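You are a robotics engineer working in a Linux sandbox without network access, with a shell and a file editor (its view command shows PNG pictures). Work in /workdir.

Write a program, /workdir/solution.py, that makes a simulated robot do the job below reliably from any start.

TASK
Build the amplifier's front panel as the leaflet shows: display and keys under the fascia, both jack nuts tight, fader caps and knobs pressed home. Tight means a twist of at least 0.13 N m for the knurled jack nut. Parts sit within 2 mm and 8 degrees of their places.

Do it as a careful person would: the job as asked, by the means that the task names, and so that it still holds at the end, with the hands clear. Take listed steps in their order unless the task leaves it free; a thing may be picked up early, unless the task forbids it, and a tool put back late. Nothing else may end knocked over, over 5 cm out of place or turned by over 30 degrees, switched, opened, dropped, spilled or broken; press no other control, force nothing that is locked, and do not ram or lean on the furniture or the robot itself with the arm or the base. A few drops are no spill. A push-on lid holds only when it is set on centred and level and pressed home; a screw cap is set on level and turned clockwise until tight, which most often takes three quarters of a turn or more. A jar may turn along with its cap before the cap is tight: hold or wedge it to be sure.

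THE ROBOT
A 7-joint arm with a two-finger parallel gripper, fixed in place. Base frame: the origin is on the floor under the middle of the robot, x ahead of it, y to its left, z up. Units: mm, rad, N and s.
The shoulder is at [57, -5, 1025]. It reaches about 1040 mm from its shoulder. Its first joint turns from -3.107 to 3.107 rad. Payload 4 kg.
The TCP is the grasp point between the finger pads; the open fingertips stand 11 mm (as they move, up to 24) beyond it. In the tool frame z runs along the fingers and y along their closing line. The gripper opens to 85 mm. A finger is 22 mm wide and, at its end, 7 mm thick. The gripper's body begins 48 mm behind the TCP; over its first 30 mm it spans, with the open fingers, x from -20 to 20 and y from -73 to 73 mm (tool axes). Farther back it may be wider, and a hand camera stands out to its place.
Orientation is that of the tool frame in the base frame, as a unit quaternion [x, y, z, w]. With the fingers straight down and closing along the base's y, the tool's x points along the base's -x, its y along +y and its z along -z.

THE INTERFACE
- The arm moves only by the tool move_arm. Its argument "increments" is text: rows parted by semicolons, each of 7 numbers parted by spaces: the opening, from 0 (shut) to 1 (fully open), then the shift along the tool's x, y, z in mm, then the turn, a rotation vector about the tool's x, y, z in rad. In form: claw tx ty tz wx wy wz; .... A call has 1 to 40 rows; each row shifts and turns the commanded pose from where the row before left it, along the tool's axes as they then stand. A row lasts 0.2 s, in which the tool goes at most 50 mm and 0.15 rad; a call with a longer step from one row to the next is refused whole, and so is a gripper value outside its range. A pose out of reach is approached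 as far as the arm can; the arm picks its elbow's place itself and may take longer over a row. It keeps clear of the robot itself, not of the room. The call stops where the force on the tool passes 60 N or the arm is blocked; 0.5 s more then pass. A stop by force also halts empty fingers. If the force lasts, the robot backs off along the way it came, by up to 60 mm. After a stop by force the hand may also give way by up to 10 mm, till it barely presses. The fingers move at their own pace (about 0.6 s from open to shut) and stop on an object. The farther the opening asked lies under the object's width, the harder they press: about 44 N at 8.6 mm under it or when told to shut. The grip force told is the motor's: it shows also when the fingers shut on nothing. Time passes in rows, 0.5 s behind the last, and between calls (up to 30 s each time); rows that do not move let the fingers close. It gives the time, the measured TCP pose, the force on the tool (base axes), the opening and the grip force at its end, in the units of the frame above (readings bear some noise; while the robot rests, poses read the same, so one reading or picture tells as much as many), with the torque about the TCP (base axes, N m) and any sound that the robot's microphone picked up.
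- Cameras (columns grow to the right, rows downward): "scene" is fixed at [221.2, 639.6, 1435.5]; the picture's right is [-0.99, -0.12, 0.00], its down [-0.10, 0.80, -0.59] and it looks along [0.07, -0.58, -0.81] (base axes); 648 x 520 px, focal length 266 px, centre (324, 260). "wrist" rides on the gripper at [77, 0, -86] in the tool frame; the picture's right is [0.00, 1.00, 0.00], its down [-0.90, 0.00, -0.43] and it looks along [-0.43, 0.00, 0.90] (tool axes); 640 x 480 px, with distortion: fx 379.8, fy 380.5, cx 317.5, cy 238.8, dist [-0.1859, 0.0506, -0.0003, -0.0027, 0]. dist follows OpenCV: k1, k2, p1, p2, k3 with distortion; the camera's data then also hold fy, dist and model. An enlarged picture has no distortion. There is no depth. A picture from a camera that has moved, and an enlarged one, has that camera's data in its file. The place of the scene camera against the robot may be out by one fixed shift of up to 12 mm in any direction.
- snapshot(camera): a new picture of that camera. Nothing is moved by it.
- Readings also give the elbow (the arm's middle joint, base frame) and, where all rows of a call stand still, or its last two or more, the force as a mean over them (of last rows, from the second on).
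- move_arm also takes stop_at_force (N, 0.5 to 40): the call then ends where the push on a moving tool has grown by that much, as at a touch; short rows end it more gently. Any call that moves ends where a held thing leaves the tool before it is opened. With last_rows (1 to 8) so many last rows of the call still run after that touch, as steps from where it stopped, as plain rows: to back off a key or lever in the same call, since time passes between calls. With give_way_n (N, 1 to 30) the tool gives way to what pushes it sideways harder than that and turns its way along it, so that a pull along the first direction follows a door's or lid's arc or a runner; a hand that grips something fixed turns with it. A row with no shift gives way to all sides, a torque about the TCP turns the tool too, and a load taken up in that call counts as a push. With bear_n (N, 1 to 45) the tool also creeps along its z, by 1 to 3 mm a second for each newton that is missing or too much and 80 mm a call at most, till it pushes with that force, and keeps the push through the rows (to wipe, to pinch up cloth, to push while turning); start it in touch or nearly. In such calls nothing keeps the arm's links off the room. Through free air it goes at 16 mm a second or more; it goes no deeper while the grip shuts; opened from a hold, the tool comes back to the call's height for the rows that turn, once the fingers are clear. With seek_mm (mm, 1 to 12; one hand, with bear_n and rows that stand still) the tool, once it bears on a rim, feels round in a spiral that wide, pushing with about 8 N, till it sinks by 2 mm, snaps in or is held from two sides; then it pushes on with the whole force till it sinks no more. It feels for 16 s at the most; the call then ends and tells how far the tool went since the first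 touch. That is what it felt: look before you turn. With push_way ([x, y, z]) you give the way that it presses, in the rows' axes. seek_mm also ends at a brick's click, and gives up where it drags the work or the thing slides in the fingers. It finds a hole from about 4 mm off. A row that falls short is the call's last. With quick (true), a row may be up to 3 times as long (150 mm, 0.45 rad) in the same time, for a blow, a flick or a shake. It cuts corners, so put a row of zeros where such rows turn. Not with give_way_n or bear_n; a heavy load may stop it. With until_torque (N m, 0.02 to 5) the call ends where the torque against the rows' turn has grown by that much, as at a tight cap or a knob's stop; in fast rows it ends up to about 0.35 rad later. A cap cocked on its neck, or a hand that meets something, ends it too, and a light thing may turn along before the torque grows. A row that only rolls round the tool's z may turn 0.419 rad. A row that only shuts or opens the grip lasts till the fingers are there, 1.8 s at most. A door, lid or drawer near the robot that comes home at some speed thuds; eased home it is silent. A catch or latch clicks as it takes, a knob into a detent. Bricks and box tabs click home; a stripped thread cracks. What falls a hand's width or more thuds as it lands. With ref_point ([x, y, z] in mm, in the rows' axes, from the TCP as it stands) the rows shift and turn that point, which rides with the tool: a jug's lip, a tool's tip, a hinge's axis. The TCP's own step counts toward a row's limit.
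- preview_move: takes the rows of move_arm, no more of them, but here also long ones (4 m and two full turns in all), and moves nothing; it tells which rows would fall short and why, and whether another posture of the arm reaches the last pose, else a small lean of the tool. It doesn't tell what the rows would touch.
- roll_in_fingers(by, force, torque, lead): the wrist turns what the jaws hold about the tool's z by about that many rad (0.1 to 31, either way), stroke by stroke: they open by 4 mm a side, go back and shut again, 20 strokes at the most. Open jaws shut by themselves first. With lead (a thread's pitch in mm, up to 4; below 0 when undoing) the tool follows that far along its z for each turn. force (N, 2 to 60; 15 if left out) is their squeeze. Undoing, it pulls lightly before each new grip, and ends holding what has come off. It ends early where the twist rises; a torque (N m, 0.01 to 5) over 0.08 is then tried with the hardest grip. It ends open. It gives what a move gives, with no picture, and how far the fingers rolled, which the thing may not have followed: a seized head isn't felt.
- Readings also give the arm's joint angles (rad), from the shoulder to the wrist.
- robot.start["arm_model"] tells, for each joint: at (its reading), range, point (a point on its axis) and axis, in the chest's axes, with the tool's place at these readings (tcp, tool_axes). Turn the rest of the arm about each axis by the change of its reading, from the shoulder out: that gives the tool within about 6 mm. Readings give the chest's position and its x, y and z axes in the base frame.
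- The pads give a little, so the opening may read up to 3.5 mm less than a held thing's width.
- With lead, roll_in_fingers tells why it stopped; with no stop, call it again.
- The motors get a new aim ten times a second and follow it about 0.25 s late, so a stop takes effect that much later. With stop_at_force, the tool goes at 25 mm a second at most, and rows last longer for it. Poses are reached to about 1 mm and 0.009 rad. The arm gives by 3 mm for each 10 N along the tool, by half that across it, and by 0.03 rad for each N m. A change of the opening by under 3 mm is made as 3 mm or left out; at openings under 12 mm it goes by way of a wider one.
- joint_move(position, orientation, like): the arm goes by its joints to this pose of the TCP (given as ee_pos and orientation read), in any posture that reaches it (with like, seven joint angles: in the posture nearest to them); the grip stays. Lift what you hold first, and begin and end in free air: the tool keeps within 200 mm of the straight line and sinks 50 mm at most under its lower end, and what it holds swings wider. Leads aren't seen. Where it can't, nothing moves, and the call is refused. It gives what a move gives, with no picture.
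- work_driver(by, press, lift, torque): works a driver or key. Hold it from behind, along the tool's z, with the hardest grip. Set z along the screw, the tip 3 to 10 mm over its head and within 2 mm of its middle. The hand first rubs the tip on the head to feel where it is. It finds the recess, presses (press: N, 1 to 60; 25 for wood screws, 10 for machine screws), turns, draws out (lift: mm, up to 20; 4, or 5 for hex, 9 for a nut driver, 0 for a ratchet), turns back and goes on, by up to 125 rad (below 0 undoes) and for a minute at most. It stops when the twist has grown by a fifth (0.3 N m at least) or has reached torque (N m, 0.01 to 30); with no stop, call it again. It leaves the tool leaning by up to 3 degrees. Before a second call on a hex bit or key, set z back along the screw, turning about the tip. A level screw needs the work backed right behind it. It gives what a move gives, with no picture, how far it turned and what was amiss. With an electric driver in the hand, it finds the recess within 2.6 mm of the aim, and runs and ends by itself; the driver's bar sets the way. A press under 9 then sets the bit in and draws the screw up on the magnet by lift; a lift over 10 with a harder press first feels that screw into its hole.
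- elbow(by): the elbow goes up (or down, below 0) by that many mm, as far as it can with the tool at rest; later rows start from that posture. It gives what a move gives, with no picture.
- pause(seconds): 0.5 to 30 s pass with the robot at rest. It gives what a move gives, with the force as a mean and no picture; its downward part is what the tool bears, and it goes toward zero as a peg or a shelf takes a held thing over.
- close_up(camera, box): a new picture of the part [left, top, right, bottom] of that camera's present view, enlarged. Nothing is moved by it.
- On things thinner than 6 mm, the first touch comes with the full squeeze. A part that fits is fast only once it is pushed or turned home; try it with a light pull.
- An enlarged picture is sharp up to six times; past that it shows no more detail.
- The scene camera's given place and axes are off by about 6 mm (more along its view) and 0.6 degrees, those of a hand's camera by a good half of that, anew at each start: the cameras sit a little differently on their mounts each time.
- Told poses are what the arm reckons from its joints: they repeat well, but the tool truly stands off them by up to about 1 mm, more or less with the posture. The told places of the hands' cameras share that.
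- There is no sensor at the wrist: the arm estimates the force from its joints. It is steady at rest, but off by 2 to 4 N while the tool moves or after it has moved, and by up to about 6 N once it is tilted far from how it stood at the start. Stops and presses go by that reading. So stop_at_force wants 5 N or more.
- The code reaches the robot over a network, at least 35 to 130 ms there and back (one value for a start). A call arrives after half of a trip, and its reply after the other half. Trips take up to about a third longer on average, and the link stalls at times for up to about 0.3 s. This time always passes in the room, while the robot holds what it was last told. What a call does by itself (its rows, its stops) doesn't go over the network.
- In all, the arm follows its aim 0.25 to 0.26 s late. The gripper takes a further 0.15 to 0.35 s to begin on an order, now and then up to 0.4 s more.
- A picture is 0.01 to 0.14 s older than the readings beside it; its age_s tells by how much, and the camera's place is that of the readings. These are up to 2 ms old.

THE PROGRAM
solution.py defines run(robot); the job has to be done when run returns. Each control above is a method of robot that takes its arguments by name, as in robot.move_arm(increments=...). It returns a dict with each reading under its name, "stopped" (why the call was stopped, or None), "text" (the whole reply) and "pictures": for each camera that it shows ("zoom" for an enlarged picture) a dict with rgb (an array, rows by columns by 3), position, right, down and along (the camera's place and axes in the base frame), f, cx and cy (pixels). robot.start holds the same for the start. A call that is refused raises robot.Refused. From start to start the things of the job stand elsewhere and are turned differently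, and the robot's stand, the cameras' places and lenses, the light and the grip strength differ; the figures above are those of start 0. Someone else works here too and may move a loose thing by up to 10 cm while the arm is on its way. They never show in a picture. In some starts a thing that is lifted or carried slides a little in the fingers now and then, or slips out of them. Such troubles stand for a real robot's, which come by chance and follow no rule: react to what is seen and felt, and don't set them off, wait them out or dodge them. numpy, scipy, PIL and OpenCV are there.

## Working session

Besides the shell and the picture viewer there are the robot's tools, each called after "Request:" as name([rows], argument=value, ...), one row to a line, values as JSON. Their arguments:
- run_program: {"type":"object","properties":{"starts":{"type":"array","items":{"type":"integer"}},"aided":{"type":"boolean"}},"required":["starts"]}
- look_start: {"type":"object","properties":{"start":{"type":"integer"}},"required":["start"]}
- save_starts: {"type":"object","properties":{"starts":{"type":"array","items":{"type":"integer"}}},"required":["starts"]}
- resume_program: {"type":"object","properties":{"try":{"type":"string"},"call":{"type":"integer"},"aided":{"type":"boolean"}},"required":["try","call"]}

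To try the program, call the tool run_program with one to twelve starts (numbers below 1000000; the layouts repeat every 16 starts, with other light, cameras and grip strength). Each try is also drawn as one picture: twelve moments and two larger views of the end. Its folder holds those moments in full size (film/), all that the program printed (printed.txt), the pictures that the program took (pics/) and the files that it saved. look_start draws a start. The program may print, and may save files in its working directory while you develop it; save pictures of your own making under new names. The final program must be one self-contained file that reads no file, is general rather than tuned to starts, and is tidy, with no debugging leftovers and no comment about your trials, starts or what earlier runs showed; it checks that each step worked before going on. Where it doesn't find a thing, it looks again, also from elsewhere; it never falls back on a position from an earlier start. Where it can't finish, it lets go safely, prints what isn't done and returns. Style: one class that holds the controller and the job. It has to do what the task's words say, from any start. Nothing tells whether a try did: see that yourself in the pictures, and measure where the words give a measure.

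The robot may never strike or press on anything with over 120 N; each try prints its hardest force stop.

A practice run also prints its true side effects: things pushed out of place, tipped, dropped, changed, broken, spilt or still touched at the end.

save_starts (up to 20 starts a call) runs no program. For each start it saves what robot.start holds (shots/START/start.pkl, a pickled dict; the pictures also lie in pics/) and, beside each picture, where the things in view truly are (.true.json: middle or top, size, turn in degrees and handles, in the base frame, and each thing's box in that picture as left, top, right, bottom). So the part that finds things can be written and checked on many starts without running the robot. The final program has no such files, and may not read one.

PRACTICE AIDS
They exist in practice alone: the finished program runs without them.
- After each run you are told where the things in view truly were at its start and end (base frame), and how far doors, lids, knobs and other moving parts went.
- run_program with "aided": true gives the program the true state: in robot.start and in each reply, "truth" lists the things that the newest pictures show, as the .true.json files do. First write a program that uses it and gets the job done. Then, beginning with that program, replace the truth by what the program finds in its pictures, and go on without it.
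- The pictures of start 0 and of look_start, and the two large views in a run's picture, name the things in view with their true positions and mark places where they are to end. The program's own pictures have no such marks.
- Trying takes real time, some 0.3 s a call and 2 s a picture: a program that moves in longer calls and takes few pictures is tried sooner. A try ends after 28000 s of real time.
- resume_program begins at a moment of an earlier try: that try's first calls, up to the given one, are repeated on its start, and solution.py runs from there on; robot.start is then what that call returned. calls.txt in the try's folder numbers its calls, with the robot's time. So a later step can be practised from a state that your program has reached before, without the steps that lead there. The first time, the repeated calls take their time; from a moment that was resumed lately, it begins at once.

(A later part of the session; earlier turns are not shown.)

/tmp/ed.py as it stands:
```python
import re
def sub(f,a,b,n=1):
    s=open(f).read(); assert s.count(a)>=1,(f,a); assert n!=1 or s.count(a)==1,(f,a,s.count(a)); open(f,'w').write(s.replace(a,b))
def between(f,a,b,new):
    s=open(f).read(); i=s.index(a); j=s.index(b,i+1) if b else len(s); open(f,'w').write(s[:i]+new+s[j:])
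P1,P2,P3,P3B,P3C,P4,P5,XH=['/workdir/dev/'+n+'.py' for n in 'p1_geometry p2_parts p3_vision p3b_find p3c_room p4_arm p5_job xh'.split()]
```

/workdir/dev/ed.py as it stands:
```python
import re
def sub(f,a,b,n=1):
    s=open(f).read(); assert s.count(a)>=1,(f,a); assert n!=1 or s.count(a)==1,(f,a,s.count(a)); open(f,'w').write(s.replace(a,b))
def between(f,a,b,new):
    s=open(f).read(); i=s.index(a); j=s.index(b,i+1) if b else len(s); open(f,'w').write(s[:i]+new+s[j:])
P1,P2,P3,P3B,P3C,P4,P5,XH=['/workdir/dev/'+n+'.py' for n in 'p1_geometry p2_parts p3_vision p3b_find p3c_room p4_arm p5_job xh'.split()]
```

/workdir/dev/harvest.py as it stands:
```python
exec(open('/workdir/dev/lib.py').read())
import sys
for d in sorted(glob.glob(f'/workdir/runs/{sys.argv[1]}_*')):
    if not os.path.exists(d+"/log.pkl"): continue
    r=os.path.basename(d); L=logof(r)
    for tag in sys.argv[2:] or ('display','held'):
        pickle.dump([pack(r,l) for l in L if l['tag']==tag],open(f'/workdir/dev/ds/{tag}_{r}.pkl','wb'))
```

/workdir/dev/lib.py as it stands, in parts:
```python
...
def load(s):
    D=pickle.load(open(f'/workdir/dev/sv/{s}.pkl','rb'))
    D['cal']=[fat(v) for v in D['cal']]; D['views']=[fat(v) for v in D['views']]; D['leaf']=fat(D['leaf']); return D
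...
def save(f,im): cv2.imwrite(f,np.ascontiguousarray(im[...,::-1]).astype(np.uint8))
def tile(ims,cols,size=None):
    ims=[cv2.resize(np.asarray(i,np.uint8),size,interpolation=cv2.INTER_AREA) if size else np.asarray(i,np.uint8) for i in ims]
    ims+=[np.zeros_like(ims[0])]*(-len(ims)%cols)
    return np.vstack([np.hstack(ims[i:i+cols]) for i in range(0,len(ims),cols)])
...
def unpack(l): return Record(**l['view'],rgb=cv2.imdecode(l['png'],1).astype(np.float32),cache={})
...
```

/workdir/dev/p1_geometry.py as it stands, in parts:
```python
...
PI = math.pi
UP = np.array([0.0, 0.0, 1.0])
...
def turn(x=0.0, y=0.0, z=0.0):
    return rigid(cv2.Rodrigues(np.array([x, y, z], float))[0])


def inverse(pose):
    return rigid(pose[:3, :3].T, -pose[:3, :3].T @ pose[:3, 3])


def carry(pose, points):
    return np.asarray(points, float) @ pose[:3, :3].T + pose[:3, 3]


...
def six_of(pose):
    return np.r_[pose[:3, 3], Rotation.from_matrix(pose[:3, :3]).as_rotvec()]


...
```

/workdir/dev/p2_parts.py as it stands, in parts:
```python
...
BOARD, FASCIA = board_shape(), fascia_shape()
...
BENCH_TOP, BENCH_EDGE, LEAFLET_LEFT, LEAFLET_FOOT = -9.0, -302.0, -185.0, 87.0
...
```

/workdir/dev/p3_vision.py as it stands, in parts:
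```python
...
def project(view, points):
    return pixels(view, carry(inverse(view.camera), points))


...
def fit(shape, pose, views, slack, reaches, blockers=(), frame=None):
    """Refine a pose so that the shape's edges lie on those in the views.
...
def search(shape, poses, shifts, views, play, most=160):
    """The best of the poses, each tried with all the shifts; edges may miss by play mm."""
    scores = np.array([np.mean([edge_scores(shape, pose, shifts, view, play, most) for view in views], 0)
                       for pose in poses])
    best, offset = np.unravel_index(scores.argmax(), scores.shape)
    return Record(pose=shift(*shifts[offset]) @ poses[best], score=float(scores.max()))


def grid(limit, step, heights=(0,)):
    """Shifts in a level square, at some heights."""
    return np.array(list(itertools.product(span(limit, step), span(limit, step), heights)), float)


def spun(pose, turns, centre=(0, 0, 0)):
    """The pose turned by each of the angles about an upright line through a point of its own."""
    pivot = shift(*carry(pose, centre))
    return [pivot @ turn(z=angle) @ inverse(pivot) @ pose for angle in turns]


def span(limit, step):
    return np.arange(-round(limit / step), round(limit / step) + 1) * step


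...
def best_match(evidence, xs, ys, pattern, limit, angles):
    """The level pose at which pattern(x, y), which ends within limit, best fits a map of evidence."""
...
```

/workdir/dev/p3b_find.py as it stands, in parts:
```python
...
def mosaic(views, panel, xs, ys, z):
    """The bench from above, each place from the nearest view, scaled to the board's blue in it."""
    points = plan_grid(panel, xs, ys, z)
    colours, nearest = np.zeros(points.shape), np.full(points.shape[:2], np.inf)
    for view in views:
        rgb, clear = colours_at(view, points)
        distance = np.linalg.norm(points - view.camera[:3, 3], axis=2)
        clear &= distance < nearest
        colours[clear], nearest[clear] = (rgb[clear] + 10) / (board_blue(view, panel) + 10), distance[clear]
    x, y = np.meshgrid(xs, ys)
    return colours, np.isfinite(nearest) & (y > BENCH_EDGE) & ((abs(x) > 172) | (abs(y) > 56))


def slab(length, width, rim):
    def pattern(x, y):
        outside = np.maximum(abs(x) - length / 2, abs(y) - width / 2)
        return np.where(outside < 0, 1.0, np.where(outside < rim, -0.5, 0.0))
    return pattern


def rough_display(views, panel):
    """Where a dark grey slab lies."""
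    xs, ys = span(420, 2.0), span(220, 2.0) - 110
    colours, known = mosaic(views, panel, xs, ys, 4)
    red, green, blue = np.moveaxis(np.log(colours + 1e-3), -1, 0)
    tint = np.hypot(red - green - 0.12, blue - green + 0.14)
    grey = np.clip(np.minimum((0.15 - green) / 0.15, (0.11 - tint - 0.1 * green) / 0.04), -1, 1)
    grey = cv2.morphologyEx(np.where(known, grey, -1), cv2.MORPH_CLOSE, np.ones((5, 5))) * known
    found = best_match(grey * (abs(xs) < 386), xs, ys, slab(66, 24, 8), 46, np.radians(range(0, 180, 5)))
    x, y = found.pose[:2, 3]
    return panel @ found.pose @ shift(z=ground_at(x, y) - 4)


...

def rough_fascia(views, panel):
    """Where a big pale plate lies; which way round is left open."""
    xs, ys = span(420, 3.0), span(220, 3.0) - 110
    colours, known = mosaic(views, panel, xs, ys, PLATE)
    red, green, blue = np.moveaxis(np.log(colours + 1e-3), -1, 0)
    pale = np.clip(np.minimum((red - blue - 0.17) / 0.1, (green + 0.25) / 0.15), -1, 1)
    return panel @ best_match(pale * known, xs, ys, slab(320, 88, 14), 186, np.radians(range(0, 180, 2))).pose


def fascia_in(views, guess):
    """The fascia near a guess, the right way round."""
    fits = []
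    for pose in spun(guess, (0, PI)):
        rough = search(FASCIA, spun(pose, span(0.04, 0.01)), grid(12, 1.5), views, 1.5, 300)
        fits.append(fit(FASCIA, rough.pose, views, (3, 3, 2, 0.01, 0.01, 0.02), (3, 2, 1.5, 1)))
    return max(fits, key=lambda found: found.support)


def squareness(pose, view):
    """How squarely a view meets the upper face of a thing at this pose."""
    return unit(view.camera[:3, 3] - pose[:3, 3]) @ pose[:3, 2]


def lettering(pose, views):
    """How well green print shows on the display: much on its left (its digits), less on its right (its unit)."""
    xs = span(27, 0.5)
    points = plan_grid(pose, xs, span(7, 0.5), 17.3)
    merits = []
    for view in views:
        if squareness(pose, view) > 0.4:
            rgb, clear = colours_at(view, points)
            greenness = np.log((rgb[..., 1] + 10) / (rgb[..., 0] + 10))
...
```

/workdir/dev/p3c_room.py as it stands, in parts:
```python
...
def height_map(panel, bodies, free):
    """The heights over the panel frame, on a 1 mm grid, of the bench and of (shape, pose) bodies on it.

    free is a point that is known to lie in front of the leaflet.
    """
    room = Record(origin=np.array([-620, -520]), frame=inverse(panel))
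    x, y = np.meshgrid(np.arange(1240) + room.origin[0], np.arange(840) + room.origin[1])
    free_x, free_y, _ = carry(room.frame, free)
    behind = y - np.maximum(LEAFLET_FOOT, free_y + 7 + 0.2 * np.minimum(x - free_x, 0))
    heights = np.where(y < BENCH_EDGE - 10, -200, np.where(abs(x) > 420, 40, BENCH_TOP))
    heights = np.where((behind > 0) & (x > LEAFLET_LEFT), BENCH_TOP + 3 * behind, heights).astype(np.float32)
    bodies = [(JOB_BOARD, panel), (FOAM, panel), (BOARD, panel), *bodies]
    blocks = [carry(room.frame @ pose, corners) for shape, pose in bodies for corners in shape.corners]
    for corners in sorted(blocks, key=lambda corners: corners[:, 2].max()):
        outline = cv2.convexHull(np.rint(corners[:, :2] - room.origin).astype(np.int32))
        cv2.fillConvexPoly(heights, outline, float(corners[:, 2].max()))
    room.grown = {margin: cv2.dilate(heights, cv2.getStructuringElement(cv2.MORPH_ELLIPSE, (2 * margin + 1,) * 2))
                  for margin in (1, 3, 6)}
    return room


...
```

Request:
run_program(starts=[1008,1009,1010,1011,1012,1013,1014,1015,1016,1020,1034,1049], aided=true)

```text
start 1008: the program ran to its end; ended at 87 s after 58 calls; force stops 0; side effects: none; picture: runs/029_start1008/film.png
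truly, at the start (base frame, mm): fascia plate middle [499.0, 289.0, 766.0], turned -39.0 degrees; display module middle [319.0, 229.0, 749.0], turned 131.0 degrees; key cap middle [368.0, 612.0, 758.0], turned 7.0 degrees; key cap middle [393.0, 570.0, 758.0], turned -39.0 degrees; key cap middle [431.0, 538.0, 758.0], turned -34.0 degrees; key cap middle [339.0, 543.0, 758.0], turned -44.0 degrees; key cap middle [400.0, 519.0, 758.0], turned -86.0 degrees; knurled jack nut middle [273.0, 487.0, 753.0], turned -39.0 degrees; knurled jack nut middle [323.0, 446.0, 753.0], turned -39.0 degrees; fader cap middle [354.0, 311.0, 756.0], turned -3.0 degrees; fader cap middle [384.0, 283.0, 756.0], turned -75.0 degrees; fader cap middle [439.0, 216.0, 756.0], turned -35.0 degrees; fader cap middle [481.0, 181.0, 756.0], turned -43.0 degrees; fader cap middle [524.0, 146.0, 756.0], turned -39.0 degrees; tone knob middle [721.0, 205.0, 758.0], turned -39.0 degrees; tone knob middle [758.0, 148.0, 758.0], turned -39.0 degrees
truly, at the end (base frame, mm): fascia plate middle [517.0, 315.0, 771.0], turned -42.0 degrees; display module middle [319.0, 229.0, 749.0], turned 131.0 degrees; key cap middle [368.0, 612.0, 758.0], turned 7.0 degrees; key cap middle [393.0, 570.0, 758.0], turned -39.0 degrees; key cap middle [431.0, 538.0, 758.0], turned -34.0 degrees; key cap middle [339.0, 543.0, 758.0], turned -44.0 degrees; key cap middle [400.0, 519.0, 758.0], turned -86.0 degrees; knurled jack nut middle [273.0, 487.0, 753.0], turned -39.0 degrees; knurled jack nut middle [323.0, 446.0, 753.0], turned -39.0 degrees; fader cap middle [384.0, 283.0, 756.0], turned -75.0 degrees; fader cap middle [439.0, 216.0, 756.0], turned -35.0 degrees; fader cap middle [481.0, 181.0, 756.0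], turned -43.0 degrees; fader cap middle [524.0, 146.0, 756.0], turned -39.0 degrees; tone knob middle [721.0, 205.0, 758.0], turned -39.0 degrees; tone knob middle [758.0, 148.0, 758.0], turned -39.0 degrees; tone knob middle [681.0, 133.0, 758.0], turned -39.0 degrees

start 1009: the program ran to its end; ended at 90 s after 59 calls; force stops 0; side effects: none; picture: runs/029_start1009/film.png
truly, at the start (base frame, mm): fascia plate middle [544.0, 237.0, 766.0], turned -40.0 degrees; display module middle [291.0, 271.0, 752.0], turned 126.0 degrees; key cap middle [402.0, 551.0, 758.0], turned -45.0 degrees; key cap middle [440.0, 519.0, 758.0], turned -40.0 degrees; key cap middle [466.0, 498.0, 758.0], turned -21.0 degrees; key cap middle [386.0, 492.0, 758.0], turned -45.0 degrees; key cap middle [434.0, 465.0, 758.0], turned -169.0 degrees; knurled jack nut middle [320.0, 437.0, 753.0], turned -40.0 degrees; knurled jack nut middle [379.0, 387.0, 753.0], turned 72.0 degrees; fader cap middle [386.0, 254.0, 756.0], turned 59.0 degrees; fader cap middle [428.0, 214.0, 756.0], turned -23.0 degrees; fader cap middle [483.0, 164.0, 756.0], turned -36.0 degrees; fader cap middle [525.0, 129.0, 756.0], turned -44.0 degrees; fader cap middle [568.0, 94.0, 756.0], turned -40.0 degrees; volume knob middle [828.0, 196.0, 759.0], turned -40.0 degrees; blue job board middle [566.0, 264.0, 749.0], turned -40.0 degrees
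truly, at the end (base frame, mm): fascia plate middle [551.0, 251.0, 766.0], turned -40.0 degrees; display module middle [291.0, 271.0, 752.0], turned 126.0 degrees; key cap middle [402.0, 551.0, 758.0], turned -45.0 degrees; key cap middle [440.0, 519.0, 758.0], turned -40.0 degrees; key cap middle [466.0, 498.0, 758.0], turned -21.0 degrees; key cap middle [386.0, 492.0, 758.0], turned -45.0 degrees; key cap middle [434.0, 465.0, 758.0], turned -169.0 degrees; knurled jack nut middle [320.0, 437.0, 753.0], turned -40.0 degrees; knurled jack nut middle [379.0, 387.0, 753.0], turned 72.0 degrees; fader cap middle [386.0, 254.0, 756.0], turned 59.0 degrees; fader cap middle [483.0, 164.0, 756.0], turned -36.0 degrees; fader cap middle [525.0, 129.0, 756.0], turned -44.0 degrees; volume knob middle [828.0, 196.0, 759.0], turned -40.0 degrees; blue job board middle [566.0, 264.0, 749.0], turned -40.0 degrees; control board middle [627.0, 337.0, 776.0], turned -40.0 degrees; polishing cloth middle [208.0, 676.0, 754.0], its own corners [[96.0, 722.0, 741.0], [187.0, 700.0, 741.0], [367.0, 712.0, 741.0], [197.0, 589.0, 741.0]], 35% lying open

start 1010: the program ran to its end; ended at 92 s after 61 calls; force stops 0; side effects: none; picture: runs/029_start1010/film.png
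truly, at the start (base frame, mm): fascia plate middle [312.0, 455.0, 766.0], turned 2.0 degrees; display module middle [-50.0, 437.0, 753.0], turned 45.0 degrees; key cap middle [-3.0, 594.0, 758.0], turned -3.0 degrees; key cap middle [47.0, 596.0, 758.0], turned 2.0 degrees; key cap middle [97.0, 598.0, 758.0], turned 7.0 degrees; key cap middle [24.0, 540.0, 758.0], turned -3.0 degrees; key cap middle [74.0, 542.0, 758.0], turned 2.0 degrees; knurled jack nut middle [12.0, 455.0, 753.0], turned 2.0 degrees; knurled jack nut middle [69.0, 445.0, 753.0], turned 61.0 degrees; fader cap middle [220.0, 361.0, 756.0], turned -16.0 degrees; fader cap middle [260.0, 358.0, 756.0], turned 2.0 degrees; fader cap middle [303.0, 365.0, 756.0], turned -86.0 degrees; fader cap middle [370.0, 362.0, 756.0], turned -2.0 degrees; fader cap middle [425.0, 364.0, 756.0], turned 2.0 degrees; tone knob middle [534.0, 537.0, 758.0], turned 2.0 degrees; tone knob middle [600.0, 520.0, 758.0], turned 2.0 degrees
truly, at the end (base frame, mm): fascia plate middle [306.0, 496.0, 783.0], turned 2.0 degrees; display module middle [-49.0, 437.0, 753.0], turned 45.0 degrees; key cap middle [-3.0, 594.0, 758.0], turned -3.0 degrees; key cap middle [47.0, 596.0, 758.0], turned 2.0 degrees; key cap middle [97.0, 598.0, 758.0], turned 7.0 degrees; key cap middle [24.0, 540.0, 758.0], turned -3.0 degrees; key cap middle [74.0, 542.0, 758.0], turned 2.0 degrees; knurled jack nut middle [12.0, 455.0, 753.0], turned 2.0 degrees; knurled jack nut middle [69.0, 445.0, 753.0], turned 61.0 degrees; fader cap middle [303.0, 365.0, 756.0], turned -86.0 degrees; fader cap middle [370.0, 362.0, 756.0], turned -2.0 degrees; tone knob middle [534.0, 537.0, 758.0], turned 2.0 degrees; tone knob middle [600.0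, 520.0, 758.0], turned 2.0 degrees; tone knob middle [552.0, 458.0, 758.0], turned 2.0 degrees; volume knob middle [552.0, 613.0, 759.0], turned 2.0 degrees; blue job board middle [311.0, 490.0, 749.0], turned 2.0 degrees

start 1011: the program ran to its end; ended at 87 s after 57 calls; force stops 0; side effects: none; picture: runs/029_start1011/film.png
truly, at the start (base frame, mm): fascia plate middle [607.0, 174.0, 766.0], turned -44.0 degrees; display module middle [542.0, 551.0, 747.0], turned 103.0 degrees; key cap middle [498.0, 487.0, 758.0], turned 8.0 degrees; key cap middle [524.0, 462.0, 758.0], turned -44.0 degrees; key cap middle [560.0, 427.0, 758.0], turned -39.0 degrees; key cap middle [448.0, 446.0, 758.0], turned -3.0 degrees; key cap middle [504.0, 405.0, 758.0], turned -44.0 degrees; knurled jack nut middle [399.0, 405.0, 753.0], turned 112.0 degrees; knurled jack nut middle [445.0, 344.0, 753.0], turned -44.0 degrees; fader cap middle [462.0, 182.0, 756.0], turned -48.0 degrees; fader cap middle [581.0, 67.0, 756.0], turned -48.0 degrees; fader cap middle [620.0, 29.0, 756.0], turned -44.0 degrees; volume knob middle [889.0, 89.0, 759.0], turned 102.0 degrees; polishing cloth middle [303.0, 635.0, 754.0], its own corners [[195.0, 689.0, 741.0], [284.0, 661.0, 741.0], [464.0, 660.0, 741.0], [286.0, 550.0, 741.0]], 35% lying open
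truly, at the end (base frame, mm): fascia plate middle [617.0, 192.0, 766.0], turned -44.0 degrees; display module middle [542.0, 551.0, 747.0], turned 103.0 degrees; key cap middle [498.0, 487.0, 758.0], turned 8.0 degrees; key cap middle [524.0, 462.0, 758.0], turned -44.0 degrees; key cap middle [560.0, 427.0, 758.0], turned -39.0 degrees; key cap middle [448.0, 446.0, 758.0], turned -3.0 degrees; key cap middle [504.0, 405.0, 758.0], turned -44.0 degrees; knurled jack nut middle [399.0, 405.0, 753.0], turned 112.0 degrees; knurled jack nut middle [445.0, 344.0, 753.0], turned -44.0 degrees; fader cap middle [531.0, 118.0, 756.0], turned -104.0 degrees; fader cap middle [581.0, 67.0, 756.0], turned -48.0 degrees; volume knob middle [889.0, 89.0, 759.0], turned 102.0 degrees; blue job board middle [631.0, 199.0, 749.0], turned -44.0 degrees; control board middle [697.0, 267.0, 776.0], turned -44.0 degrees; polishing cloth middle [303.0, 635.0, 754.0], its own corners [[195.0, 689.0, 741.0], [284.0, 661.0, 741.0], [464.0, 660.0, 741.0], [286.0, 550.0, 741.0]], 35% lying open

start 1012: the program ran to its end; ended at 96 s after 64 calls; force stops 0; side effects: none; picture: runs/029_start1012/film.png
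truly, at the start (base frame, mm): fascia plate middle [581.0, 187.0, 766.0], turned -47.0 degrees; display module middle [371.0, 185.0, 747.0], turned -39.0 degrees; key cap middle [481.0, 516.0, 758.0], turned -52.0 degrees; key cap middle [515.0, 480.0, 758.0], turned -47.0 degrees; key cap middle [549.0, 443.0, 758.0], turned -42.0 degrees; key cap middle [457.0, 461.0, 758.0], turned -52.0 degrees; key cap middle [492.0, 406.0, 758.0], turned 148.0 degrees; knurled jack nut middle [385.0, 414.0, 753.0], turned -47.0 degrees; knurled jack nut middle [429.0, 366.0, 753.0], turned -47.0 degrees; fader cap middle [437.0, 203.0, 756.0], turned -51.0 degrees; fader cap middle [474.0, 163.0, 756.0], turned -47.0 degrees; fader cap middle [511.0, 122.0, 756.0], turned -43.0 degrees; fader cap middle [549.0, 82.0, 756.0], turned -51.0 degrees; fader cap middle [566.0, 48.0, 756.0], turned -157.0 degrees; tone knob middle [789.0, 73.0, 758.0], turned -47.0 degrees; tone knob middle [830.0, -2.0, 758.0], turned 22.0 degrees
truly, at the end (base frame, mm): fascia plate middle [606.0, 214.0, 771.0], turned -49.0 degrees; display module middle [371.0, 185.0, 747.0], turned -39.0 degrees; key cap middle [481.0, 516.0, 758.0], turned -52.0 degrees; key cap middle [515.0, 480.0, 758.0], turned -47.0 degrees; key cap middle [549.0, 443.0, 758.0], turned -42.0 degrees; key cap middle [457.0, 461.0, 758.0], turned -52.0 degrees; key cap middle [492.0, 406.0, 758.0], turned 148.0 degrees; knurled jack nut middle [385.0, 414.0, 753.0], turned -47.0 degrees; knurled jack nut middle [429.0, 366.0, 753.0], turned -47.0 degrees; fader cap middle [511.0, 122.0, 756.0], turned -43.0 degrees; fader cap middle [549.0, 82.0, 756.0], turned -51.0 degrees; fader cap middle [566.0, 48.0, 756.0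], turned -157.0 degrees; tone knob middle [789.0, 73.0, 758.0], turned -47.0 degrees; tone knob middle [830.0, -2.0, 758.0], turned 22.0 degrees; tone knob middle [740.0, 7.0, 758.0], turned -47.0 degrees; volume knob middle [857.0, 109.0, 759.0], turned -47.0 degrees

start 1013: the program ran to its end; ended at 95 s after 63 calls; force stops 0; side effects: none; picture: runs/029_start1013/film.png
truly, at the start (base frame, mm): fascia plate middle [529.0, 132.0, 766.0], turned -51.0 degrees; display module middle [383.0, 434.0, 758.0], turned 31.0 degrees; key cap middle [448.0, 466.0, 758.0], turned -56.0 degrees; key cap middle [480.0, 428.0, 758.0], turned -51.0 degrees; key cap middle [512.0, 389.0, 758.0], turned -46.0 degrees; key cap middle [422.0, 412.0, 758.0], turned -56.0 degrees; key cap middle [453.0, 374.0, 758.0], turned -51.0 degrees; knurled jack nut middle [346.0, 370.0, 753.0], turned -51.0 degrees; knurled jack nut middle [380.0, 334.0, 753.0], turned 22.0 degrees; fader cap middle [386.0, 156.0, 756.0], turned -55.0 degrees; fader cap middle [421.0, 114.0, 756.0], turned -51.0 degrees; fader cap middle [456.0, 71.0, 756.0], turned -47.0 degrees; fader cap middle [491.0, 29.0, 756.0], turned -55.0 degrees; fader cap middle [519.0, 5.0, 756.0], turned 154.0 degrees; tone knob middle [730.0, 6.0, 758.0], turned -51.0 degrees; tone knob middle [756.0, -57.0, 758.0], turned -51.0 degrees
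truly, at the end (base frame, mm): fascia plate middle [536.0, 141.0, 766.0], turned -51.0 degrees; display module middle [383.0, 434.0, 758.0], turned 31.0 degrees; key cap middle [448.0, 466.0, 758.0], turned -56.0 degrees; key cap middle [480.0, 428.0, 758.0], turned -51.0 degrees; key cap middle [512.0, 389.0, 758.0], turned -46.0 degrees; key cap middle [422.0, 412.0, 758.0], turned -56.0 degrees; key cap middle [453.0, 374.0, 758.0], turned -51.0 degrees; knurled jack nut middle [346.0, 370.0, 753.0], turned -51.0 degrees; knurled jack nut middle [380.0, 334.0, 753.0], turned 22.0 degrees; fader cap middle [386.0, 156.0, 756.0], turned -55.0 degrees; fader cap middle [421.0, 114.0, 756.0], turned -51.0 degrees; fader cap middle [456.0, 71.0, 756.0], turned -47.0 degrees; fader cap middle [491.0, 29.0, 756.0], turned -55.0 degrees; blue job board middle [556.0, 154.0, 749.0], turned -51.0 degrees; control board middle [630.0, 214.0, 776.0], turned -51.0 degrees; polishing cloth middle [281.0, 625.0, 754.0], its own corners [[180.0, 692.0, 741.0], [265.0, 653.0, 741.0], [444.0, 632.0, 741.0], [254.0, 542.0, 741.0]], 35% lying open

start 1014: the program ran to its end; ended at 92 s after 60 calls; force stops 0; side effects: none; picture: runs/029_start1014/film.png
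truly, at the start (base frame, mm): fascia plate middle [318.0, 400.0, 766.0], turned -6.0 degrees; display module middle [108.0, 304.0, 758.0], turned -156.0 degrees; key cap middle [27.0, 583.0, 758.0], turned -11.0 degrees; key cap middle [76.0, 578.0, 758.0], turned -6.0 degrees; key cap middle [126.0, 572.0, 758.0], turned -1.0 degrees; key cap middle [45.0, 526.0, 758.0], turned -11.0 degrees; key cap middle [79.0, 517.0, 758.0], turned 81.0 degrees; knurled jack nut middle [21.0, 443.0, 753.0], turned -6.0 degrees; knurled jack nut middle [86.0, 436.0, 753.0], turned -6.0 degrees; fader cap middle [198.0, 317.0, 756.0], turned -10.0 degrees; fader cap middle [253.0, 311.0, 756.0], turned -6.0 degrees; fader cap middle [307.0, 305.0, 756.0], turned -2.0 degrees; fader cap middle [362.0, 299.0, 756.0], turned -10.0 degrees; fader cap middle [417.0, 293.0, 756.0], turned -6.0 degrees; tone knob middle [550.0, 449.0, 758.0], turned -6.0 degrees; tone knob middle [605.0, 429.0, 758.0], turned 80.0 degrees
truly, at the end (base frame, mm): fascia plate middle [317.0, 462.0, 791.0], turned -5.0 degrees; display module middle [108.0, 304.0, 758.0], turned -156.0 degrees; key cap middle [27.0, 583.0, 758.0], turned -11.0 degrees; key cap middle [76.0, 578.0, 758.0], turned -6.0 degrees; key cap middle [126.0, 572.0, 758.0], turned -1.0 degrees; key cap middle [45.0, 526.0, 758.0], turned -11.0 degrees; key cap middle [79.0, 517.0, 758.0], turned 81.0 degrees; knurled jack nut middle [21.0, 443.0, 753.0], turned -6.0 degrees; knurled jack nut middle [86.0, 436.0, 753.0], turned -6.0 degrees; fader cap middle [198.0, 317.0, 756.0], turned -10.0 degrees; fader cap middle [253.0, 311.0, 756.0], turned -6.0 degrees; fader cap middle [307.0, 305.0, 756.0], turned -2.0 degrees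; fader cap middle [362.0, 299.0, 756.0], turned -10.0 degrees; fader cap middle [417.0, 293.0, 756.0], turned -6.0 degrees; tone knob middle [550.0, 449.0, 758.0], turned -6.0 degrees; tone knob middle [605.0, 429.0, 758.0], turned 80.0 degrees

start 1015: the program ran to its end; ended at 83 s after 55 calls; force stops 0; side effects: none; picture: runs/029_start1015/film.png
truly, at the start (base frame, mm): fascia plate middle [564.0, 163.0, 766.0], turned -42.0 degrees; display module middle [358.0, 157.0, 753.0], turned -70.0 degrees; key cap middle [432.0, 482.0, 758.0], turned -47.0 degrees; key cap middle [469.0, 448.0, 758.0], turned -42.0 degrees; key cap middle [507.0, 415.0, 758.0], turned -37.0 degrees; key cap middle [414.0, 424.0, 758.0], turned -47.0 degrees; key cap middle [451.0, 391.0, 758.0], turned -42.0 degrees; knurled jack nut middle [346.0, 370.0, 753.0], turned -42.0 degrees; knurled jack nut middle [377.0, 337.0, 753.0], turned -75.0 degrees; fader cap middle [433.0, 156.0, 756.0], turned -116.0 degrees; fader cap middle [483.0, 128.0, 756.0], turned 128.0 degrees; fader cap middle [500.0, 92.0, 756.0], turned -38.0 degrees; fader cap middle [542.0, 56.0, 756.0], turned -46.0 degrees; fader cap middle [589.0, 34.0, 756.0], turned -41.0 degrees; tone knob middle [782.0, 70.0, 758.0], turned -42.0 degrees; tone knob middle [817.0, 12.0, 758.0], turned -42.0 degrees
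truly, at the end (base frame, mm): fascia plate middle [604.0, 129.0, 766.0], turned -42.0 degrees; display module middle [358.0, 157.0, 753.0], turned -70.0 degrees; key cap middle [432.0, 482.0, 758.0], turned -47.0 degrees; key cap middle [469.0, 448.0, 758.0], turned -42.0 degrees; key cap middle [507.0, 415.0, 758.0], turned -37.0 degrees; key cap middle [414.0, 424.0, 758.0], turned -47.0 degrees; key cap middle [451.0, 391.0, 758.0], turned -42.0 degrees; knurled jack nut middle [346.0, 370.0, 753.0], turned -42.0 degrees; knurled jack nut middle [377.0, 337.0, 753.0], turned -75.0 degrees; fader cap middle [433.0, 156.0, 756.0], turned -116.0 degrees; fader cap middle [483.0, 128.0, 756.0], turned 128.0 degrees; fader cap middle [500.0, 92.0, 756.0], turned -38.0 degrees; fader cap middle [542.0, 56.0, 756.0], turned -46.0 degrees; fader cap middle [589.0, 34.0, 756.0], turned -41.0 degrees; tone knob middle [782.0, 70.0, 758.0], turned -42.0 degrees; tone knob middle [817.0, 12.0, 758.0], turned -42.0 degrees

start 1016: the program ran to its end; ended at 93 s after 60 calls; force stops 0; side effects: none; picture: runs/029_start1016/film.png
truly, at the start (base frame, mm): fascia plate middle [441.0, -183.0, 766.0], turned -85.0 degrees; display module middle [277.0, -6.0, 753.0], turned -42.0 degrees; key cap middle [563.0, 139.0, 758.0], turned -90.0 degrees; key cap middle [567.0, 89.0, 758.0], turned -85.0 degrees; key cap middle [572.0, 39.0, 758.0], turned -80.0 degrees; key cap middle [510.0, 109.0, 758.0], turned -90.0 degrees; key cap middle [515.0, 59.0, 758.0], turned -85.0 degrees; knurled jack nut middle [424.0, 116.0, 753.0], turned -85.0 degrees; knurled jack nut middle [418.0, 59.0, 753.0], turned -1.0 degrees; fader cap middle [337.0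, -82.0, 756.0], turned -89.0 degrees; fader cap middle [342.0, -137.0, 756.0], turned -85.0 degrees; fader cap middle [340.0, -165.0, 756.0], turned -132.0 degrees; fader cap middle [339.0, -256.0, 756.0], turned -163.0 degrees; fader cap middle [356.0, -301.0, 756.0], turned -85.0 degrees; tone knob middle [536.0, -401.0, 758.0], turned -85.0 degrees; tone knob middle [522.0, -467.0, 758.0], turned -85.0 degrees
truly, at the end (base frame, mm): fascia plate middle [459.0, -180.0, 766.0], turned -86.0 degrees; display module middle [274.0, -10.0, 752.0], turned -44.0 degrees; key cap middle [563.0, 139.0, 758.0], turned -90.0 degrees; key cap middle [567.0, 89.0, 758.0], turned -85.0 degrees; key cap middle [572.0, 39.0, 758.0], turned -80.0 degrees; key cap middle [510.0, 109.0, 758.0], turned -90.0 degrees; key cap middle [515.0, 59.0, 758.0], turned -85.0 degrees; knurled jack nut middle [424.0, 116.0, 753.0], turned -85.0 degrees; knurled jack nut middle [418.0, 59.0, 753.0], turned -1.0 degrees; fader cap middle [337.0, -82.0, 756.0], turned -89.0 degrees; fader cap middle [342.0, -137.0, 756.0], turned -85.0 degrees; fader cap middle [340.0, -165.0, 756.0], turned -132.0 degrees; fader cap middle [339.0, -256.0, 756.0], turned -163.0 degrees; fader cap middle [356.0, -301.0, 756.0], turned -85.0 degrees; tone knob middle [536.0, -401.0, 758.0], turned -85.0 degrees; tone knob middle [522.0, -467.0, 758.0], turned -85.0 degrees

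start 1020: the program ran to its end; ended at 95 s after 51 calls; force stops 0; side effects: none; picture: runs/029_start1020/film.png
truly, at the start (base frame, mm): fascia plate middle [382.0, -298.0, 766.0], turned 82.0 degrees; display module middle [245.0, -17.0, 752.0], turned 145.0 degrees; key cap middle [530.0, 30.0, 758.0], turned -95.0 degrees; key cap middle [530.0, -20.0, 758.0], turned -90.0 degrees; key cap middle [531.0, -70.0, 758.0], turned -85.0 degrees; key cap middle [475.0, 4.0, 758.0], turned -95.0 degrees; key cap middle [476.0, -46.0, 758.0], turned -90.0 degrees; knurled jack nut middle [390.0, 19.0, 753.0], turned -90.0 degrees; knurled jack nut middle [381.0, -52.0, 753.0], turned 112.0 degrees; fader cap middle [287.0, -172.0, 756.0], turned -94.0 degrees; fader cap middle [287.0, -227.0, 756.0], turned -90.0 degrees; fader cap middle [270.0, -296.0, 756.0], turned -122.0 degrees; fader cap middle [288.0, -337.0, 756.0], turned -94.0 degrees; fader cap middle [289.0, -392.0, 756.0], turned -90.0 degrees; tone knob middle [460.0, -506.0, 758.0], turned -90.0 degrees; tone knob middle [440.0, -571.0, 758.0], turned -90.0 degrees
truly, at the end (base frame, mm): fascia plate middle [380.0, -241.0, 766.0], turned 82.0 degrees; display module middle [245.0, -17.0, 752.0], turned 145.0 degrees; key cap middle [530.0, 30.0, 758.0], turned -95.0 degrees; key cap middle [530.0, -20.0, 758.0], turned -90.0 degrees; key cap middle [531.0, -70.0, 758.0], turned -85.0 degrees; key cap middle [475.0, 4.0, 758.0], turned -95.0 degrees; key cap middle [476.0, -46.0, 758.0], turned -90.0 degrees; knurled jack nut middle [390.0, 19.0, 753.0], turned -90.0 degrees; knurled jack nut middle [381.0, -52.0, 753.0], turned 112.0 degrees; fader cap middle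 [287.0, -172.0, 756.0], turned -94.0 degrees; fader cap middle [288.0, -337.0, 756.0], turned -94.0 degrees; blue job board middle [418.0, -281.0, 749.0], turned -90.0 degrees; control board middle [513.0, -280.0, 776.0], turned -90.0 degrees; polishing cloth middle [500.0, 259.0, 754.0], its own corners [[463.0, 374.0, 741.0], [505.0, 290.0, 741.0], [631.0, 161.0, 741.0], [427.0, 211.0, 741.0]], 35% lying open

start 1034: the program ran to its end; ended at 94 s after 60 calls; force stops 0; side effects: none; picture: runs/029_start1034/film.png
truly, at the start (base frame, mm): fascia plate middle [373.0, -329.0, 766.0], turned -96.0 degrees; display module middle [376.0, -7.0, 758.0], turned 99.0 degrees; key cap middle [555.0, -37.0, 758.0], turned -101.0 degrees; key cap middle [550.0, -87.0, 758.0], turned -96.0 degrees; key cap middle [544.0, -136.0, 758.0], turned -91.0 degrees; key cap middle [498.0, -56.0, 758.0], turned -101.0 degrees; key cap middle [501.0, -108.0, 758.0], turned -7.0 degrees; knurled jack nut middle [415.0, -32.0, 753.0], turned -96.0 degrees; knurled jack nut middle [408.0, -96.0, 753.0], turned -96.0 degrees; fader cap middle [290.0, -209.0, 756.0], turned -100.0 degrees; fader cap middle [284.0, -264.0, 756.0], turned -96.0 degrees; fader cap middle [278.0, -319.0, 756.0], turned -92.0 degrees; fader cap middle [272.0, -373.0, 756.0], turned -100.0 degrees; fader cap middle [266.0, -428.0, 756.0], turned -96.0 degrees; tone knob middle [423.0, -561.0, 758.0], turned -96.0 degrees; tone knob middle [396.0, -623.0, 758.0], turned -96.0 degrees
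truly, at the end (base frame, mm): fascia plate middle [428.0, -335.0, 790.0], turned -92.0 degrees; display module middle [376.0, -7.0, 758.0], turned 99.0 degrees; key cap middle [555.0, -37.0, 758.0], turned -101.0 degrees; key cap middle [550.0, -87.0, 758.0], turned -96.0 degrees; key cap middle [544.0, -136.0, 758.0], turned -91.0 degrees; key cap middle [498.0, -56.0, 758.0], turned -101.0 degrees; key cap middle [501.0, -108.0, 758.0], turned -7.0 degrees; knurled jack nut middle [415.0, -32.0, 753.0], turned -96.0 degrees; knurled jack nut middle [408.0, -96.0, 753.0], turned -96.0 degrees; fader cap middle [290.0, -209.0, 756.0], turned -100.0 degrees; fader cap middle [272.0, -373.0, 756.0], turned -100.0 degrees; blue job board middle [407.0, -333.0, 749.0], turned -96.0 degrees; control board middle [502.0, -343.0, 776.0], turned -96.0 degrees; polishing cloth middle [552.0, 194.0, 754.0], its own corners [[528.0, 313.0, 741.0], [561.0, 225.0, 741.0], [670.0, 82.0, 741.0], [474.0, 155.0, 741.0]], 35% lying open; front panel leaflet middle [740.0, -381.0, 873.0], turned -107.0 degrees

start 1049: the program ran to its end; ended at 90 s after 58 calls; force stops 0; side effects: none; picture: runs/029_start1049/film.png
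truly, at the start (base frame, mm): fascia plate middle [622.0, 138.0, 766.0], turned -47.0 degrees; display module middle [403.0, 172.0, 753.0], turned 29.0 degrees; key cap middle [518.0, 466.0, 758.0], turned -52.0 degrees; key cap middle [553.0, 430.0, 758.0], turned -47.0 degrees; key cap middle [606.0, 395.0, 758.0], turned 82.0 degrees; key cap middle [506.0, 419.0, 758.0], turned -163.0 degrees; key cap middle [551.0, 378.0, 758.0], turned 50.0 degrees; knurled jack nut middle [421.0, 343.0, 753.0], turned -171.0 degrees; knurled jack nut middle [468.0, 316.0, 753.0], turned -47.0 degrees; fader cap middle [480.0, 177.0, 756.0], turned 132.0 degrees; fader cap middle [511.0, 143.0, 756.0], turned -74.0 degrees; fader cap middle [554.0, 94.0, 756.0], turned -21.0 degrees; fader cap middle [591.0, 33.0, 756.0], turned -51.0 degrees; fader cap middle [629.0, -7.0, 756.0], turned -47.0 degrees; tone knob middle [831.0, 26.0, 758.0], turned -47.0 degrees; tone knob middle [861.0, -35.0, 758.0], turned -47.0 degrees
truly, at the end (base frame, mm): fascia plate middle [630.0, 147.0, 766.0], turned -47.0 degrees; display module middle [403.0, 172.0, 753.0], turned 29.0 degrees; key cap middle [518.0, 466.0, 758.0], turned -52.0 degrees; key cap middle [553.0, 430.0, 758.0], turned -47.0 degrees; key cap middle [606.0, 395.0, 758.0], turned 82.0 degrees; key cap middle [506.0, 419.0, 758.0], turned -163.0 degrees; key cap middle [551.0, 378.0, 758.0], turned 50.0 degrees; knurled jack nut middle [421.0, 343.0, 753.0], turned -171.0 degrees; knurled jack nut middle [468.0, 316.0, 753.0], turned -47.0 degrees; fader cap middle [480.0, 177.0, 756.0], turned 132.0 degrees; fader cap middle [511.0, 143.0, 756.0], turned -74.0 degrees; fader cap middle [554.0, 94.0, 756.0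], turned -21.0 degrees; fader cap middle [591.0, 33.0, 756.0], turned -51.0 degrees; fader cap middle [629.0, -7.0, 756.0], turned -47.0 degrees; tone knob middle [831.0, 26.0, 758.0], turned -47.0 degrees; tone knob middle [861.0, -35.0, 758.0], turned -47.0 degrees
```

```bash
cd /workdir; python dev/harvest.py 029 survey; for d in runs/029_*; do echo $(basename $d) $(grep -h "DROP\|^fascia\|\*\*" $d/notes.txt | tail -n +2| cut -c1-90); done; python - <<'E'
exec(open('/workdir/dev/lib.py').read())
ims=[]
for s in (1008,1010,1014,1034):
    L=pickle.load(open(f'dev/ds/survey_029_start{s}.pkl','rb'))
    ims+=[unpack(L[7]).rgb,unpack(L[8]).rgb]
save('/tmp/a.png',tile(ims,4,(480,360)))
E
```

```text
029_start1008 !! DROP row 2 [-154.25 -58.13 114.2 ] fascia 0.74 [ -2.9 -96.05 3.5 1.31 0.1 -2.28]
029_start1009 !! DROP row 0 [-150.9 -82.76 113.7 ] fascia 0.99 [ -3.53 -114.02 -0.22 0.04 0.08 -0.3 ]
029_start1010 !! DROP row 3 [-149.93 -37.38 112.85] fascia 0.38 [ -5.31 -78.36 0.8 -0.2 0.32 0.17]
029_start1011 !! DROP row 0 [-154.69 -83.97 113.95] fascia 0.99 [ -5.65 -109.3 0.33 0.01 0.04 0.13]
029_start1012 !! DROP row 2 [-150.85 -55.6 114.82] fascia 0.58 [ -2.74 -90.51 4.75 0.66 0.2 -1.33]
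029_start1013 !! DROP row 0 [-149.18 -86.66 114.6 ] fascia 0.99 [ -2.13 -119.13 0.19 -0.03 -0.08 -0.82]
029_start1014 !! DROP row 7 [-150.63 -22.37 114.44] fascia 0.20 [402.58 -59.12 0.01 0.11 -0.05 89.93]
029_start1015 fascia 0.97 [ 53.15 -127.79 0.55 -0.04 0.04 -0.36]
029_start1016 !! DROP row 0 [-147.68 -85.58 113.23] fascia 0.99 [ -1.16 -111.57 0.51 0.07 -0.16 -1.48]
029_start1020 fascia 0.98 [ -40.75 -131.73 0.42 0.06 0.23 171.42]
029_start1034 !! DROP row 3 [-148.9 -51.91 114.98] fascia 0.25 [402.94 -55.03 0.28 0.06 0.08 89.94]
029_start1049 !! DROP row 0 [-148.89 -83.65 112.69] fascia 0.88 [ -1.68 -117.11 0.32 0.06 -0.04 -0.16]
```

View /tmp/a.png

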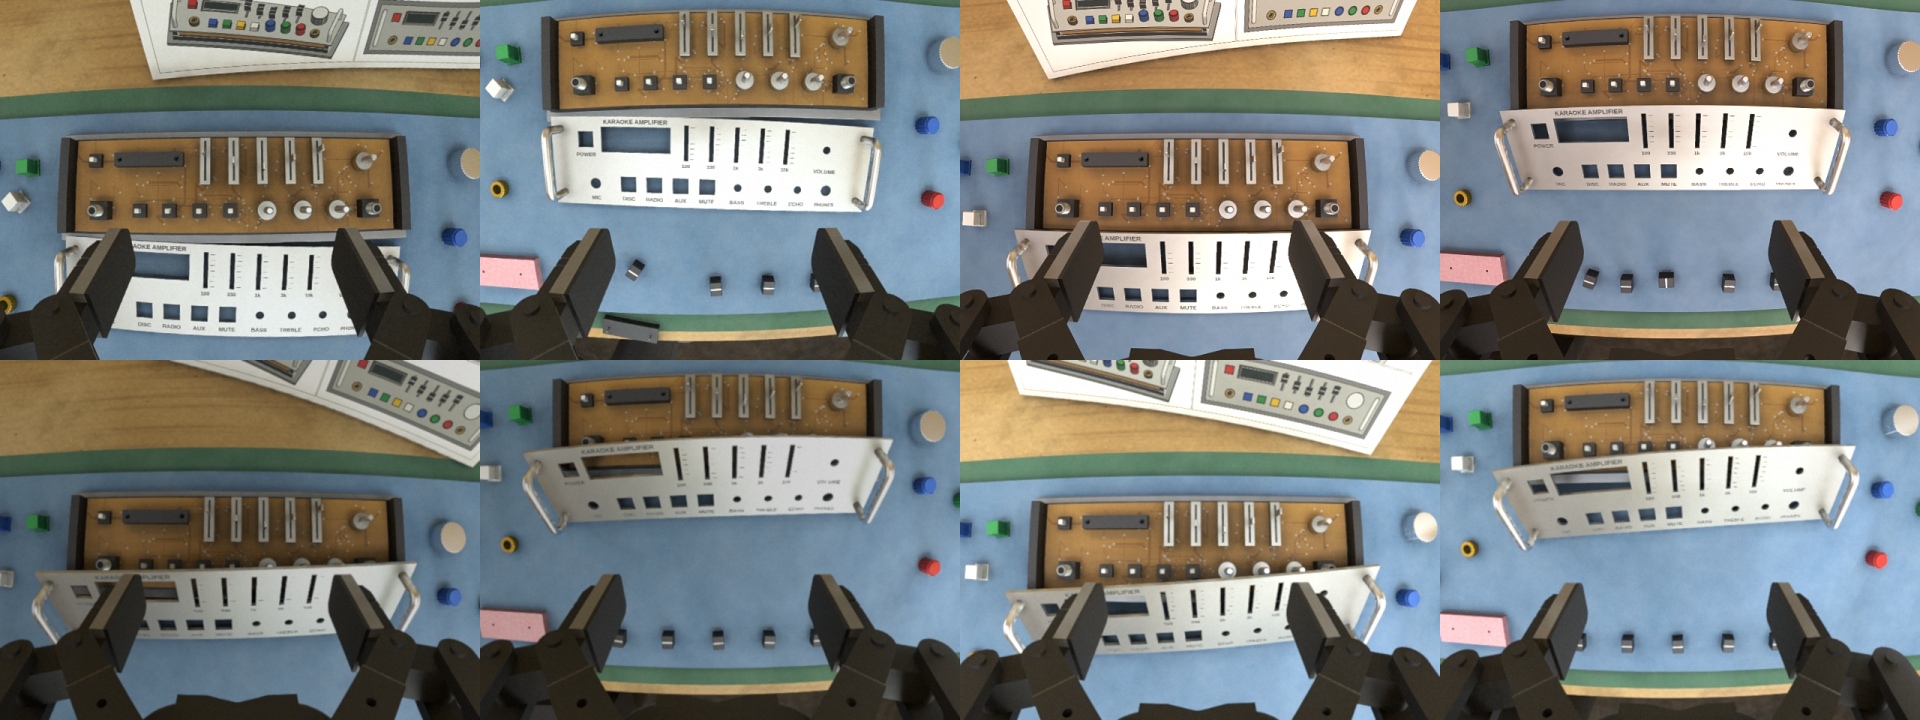

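```bash
cd /workdir; python - <<'E'
exec(open('/workdir/dev/ed.py').read())
sub(P3C,"free_y + 7 + 0.2 * np.minimum(x - free_x, 0))","free_y + 7 - 0.3 * abs(x - free_x))")
sub(P3B,'''    x, y = np.meshgrid(xs, ys)
    return colours, np.isfinite(nearest) & (y > BENCH_EDGE) & ((abs(x) > 172) | (abs(y) > 56))''','''    return colours, np.isfinite(nearest) & (ys > BENCH_EDGE)[:, None] & (abs(xs) < 386)''')
sub(P3B,'''    colours, known = mosaic(views, panel, xs, ys, 4)
''','''    colours, known = mosaic(views, panel, xs, ys, 4)
    known &= (abs(xs) > 172) | (abs(ys) > 56)[:, None]
''')
sub(P3B,"best_match(grey * (abs(xs) < 386), xs","best_match(grey, xs")
between(P3B,"def rough_fascia(","def squareness(",'''def rough_fascia(views, panel):
    """Where a big pale plate lies; which way round is left open."""
    xs, ys = span(420, 3.0), span(210, 3.0) - 110
    colours, known = mosaic(views, panel, xs, ys, 12)
    red, green, blue = np.moveaxis(np.log(colours + 1e-3), -1, 0)
    pale = np.clip(np.minimum((0.33 - abs(red - blue - 0.5)) / 0.1, (green + 0.25) / 0.15), -1, 1)
    return panel @ best_match(pale * known, xs, ys, slab(320, 88, 14), 186, np.radians(range(0, 180, 2))).pose


def fascia_in(views, guess):
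    """The fascia near a guess, the right way round: flat on the bench or else aslant on something."""
    nearest = min(views, key=lambda view: np.linalg.norm(project(view, guess[:3, 3]) - view.centre * [1, 0.7]))
    tilts = [turn(roll, pitch) for roll in span(0.8, 0.1) for pitch in span(0.15, 0.05)]
    fits = []
    for aslant in (False, True):
        for pose in spun(guess, (0, PI)):
            if aslant:
                pose = search(FASCIA, [level @ tilt for level in spun(pose, span(0.06, 0.03)) for tilt in tilts],
                              grid(24, 3, range(0, 61, 5)), [nearest], 2.5, 120).pose
                fits.append(fit(FASCIA, pose, views, (4, 4, 6, 0.1, 0.05, 0.03), (6, 5, 4, 3, 2, 1.5, 1)))
            else:
                pose = search(FASCIA, spun(pose, span(0.04, 0.01)), grid(12, 1.5), views, 1.5, 300).pose
                fits.append(fit(FASCIA, pose, views, (3, 3, 2, 0.01, 0.01, 0.02), (3, 2, 1.5, 1)))
        found = max(fits, key=lambda found: found.support)
        note("  fits", ["%.2f" % f.support for f in fits])  #D
        if found.support > 0.9:
            break
    return found


''')
E
cat > dev/t44.py <<'E'
exec(open('/workdir/dev/lib.py').read())
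import sys
N=[]
def note(*a): N[:]=a[1]
for f in sorted(glob.glob(f'dev/ds/survey_{sys.argv[1]}_*')):
    L=pickle.load(open(f,'rb')); r=f[14:-4]; n=int(sys.argv[2])
    P=pickle.load(open(sorted(glob.glob(f'runs/{r}/state*.pkl'))[0],'rb'))['panel']
    for i in map(int,sys.argv[3:]):
        V=[unpack(l) for l in L[i*n:i*n+n]]; t=time.time()
        g=rough_fascia(V,P); F=fascia_in(V,g); c=[t['centre'] for l in L[i*n:i*n+n] for t in l['truth'] if 'fascia' in t['name']][0]
        print(r,N,carry(inverse(P),g[:3,3])[:2].round(),(six_of(inverse(P)@F.pose)*[1,1,1,57,57,57]).round(),(carry(F.pose,17.5*UP)-c).round(),'%.0fs'%(time.time()-t))
E
python dev/t44.py 029 7 1 & python dev/t44.py 028 6 0 > /tmp/o; wait; cat /tmp/o
```

```text
029_start1008 ['0.39', '0.74', '0.35', '0.93'] [ -3. -95.] [ -3. -96.   5.   5.   0.  -2.] [-0.  1.  1.] 23s
029_start1009 ['0.98', '0.42'] [  -6. -113.] [  -4. -114.   -0.    0.    0.   -0.] [ 1.  2. -0.] 2s
029_start1010 ['0.38', '0.39', '0.97', '0.52'] [ -6. -83.] [ -4. -81.  19.  24.  -0.  -0.] [ 1. -0. -0.] 20s
029_start1011 ['0.99', '0.45'] [  -9. -107.] [  -6. -109.    0.    0.    0.    0.] [0. 1. 0.] 2s
029_start1012 ['0.60', '0.37', '0.80', '0.32'] [ -3. -86.] [ -3. -90.   7.   6.   0.  -1.] [-0.  1.  1.] 21s
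029_start1013 ['0.42', '1.00'] [  -6. -119.] [  -2. -119.    0.   -0.   -0.   -1.] [ 1. -1. -0.] 1s
029_start1014 ['0.35', '0.34', '0.89', '0.43'] [ -9. -56.] [ -9. -56.  30.  41.   1.   2.] [-0.  0.  1.] 21s
029_start1015 ['0.98', '0.40'] [  54. -131.] [  53. -128.    1.   -0.    0.   -0.] [-0.  0. -0.] 1s
029_start1016 ['0.44', '0.99'] [  -3. -110.] [  -1. -112.    0.    0.   -0.   -1.] [ 0. -1. -0.] 1s
029_start1020 ['0.98', '0.46'] [ -42. -131.] [ -41. -132.    0.    0.    0.  171.] [-0.  1.  1.] 1s
029_start1034 ['0.41', '0.42', '0.87', '0.46'] [ -9. -59.] [ -1. -62.  29.  39.   1.   4.] [ 1. -0.  1.] 8s
029_start1049 ['0.88', '0.40', '0.88', '0.38'] [  -3. -116.] [  -2. -117.    0.    0.   -0.   -0.] [-1.  1.  1.] 8s
028_start1014 ['0.97', '0.44'] [  -3. -131.] [  -0. -130.    1.    0.    0.   -0.] [-0. -0.  1.] 1s
028_start1016 ['0.96', '0.37'] [  -3. -128.] [   0. -130.    1.   -0.   -0.   -0.] [ 0. -1. -0.] 1s
028_start1020 ['0.86', '0.37', '0.85', '0.26'] [  21. -131.] [  18. -130.    0.    0.    0.  171.] [ 0. -0.  1.] 22s
028_start1034 ['0.91', '0.40'] [  -3. -128.] [  -0. -130.    0.    0.    0.    0.] [0. 0. 0.] 1s
028_start1035 ['0.91', '0.37'] [  -3. -128.] [  -0. -130.    1.   -0.   -0.   -0.] [ 0. -0.  0.] 1s
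028_start1041 ['0.87', '0.39', '0.88', '0.25'] [  -3. -128.] [  -1. -129.    1.    0.   -0.   -0.] [0. 1. 1.] 19s
028_start1049 ['0.81', '0.33', '0.83', '0.27'] [  -0. -128.] [   1. -130.    0.    0.   -0.    0.] [-0.  1.  0.] 20s
028_start1051 ['0.51', '0.31', '0.66', '0.31'] [  -0. -128.] [   1. -131.    0.   -0.    0.    0.] [-1.  0.  0.] 20s
028_start1059 ['0.94', '0.44'] [  -3. -131.] [  -0. -130.    1.   -0.    0.    0.] [-1.  1.  1.] 2s
028_start1061 ['0.96', '0.42'] [  -3. -131.] [  -0. -130.    0.   -0.    0.    0.] [ 0. -0.  0.] 1s
028_start52 ['0.99', '0.44'] [  -3. -131.] [  -0. -130.    0.   -0.   -0.   -0.] [-0. -0.  1.] 1s
028_start57 ['0.96', '0.45'] [  -3. -131.] [  -0. -130.    1.   -0.    0.    0.] [0. 1. 0.] 1s
```

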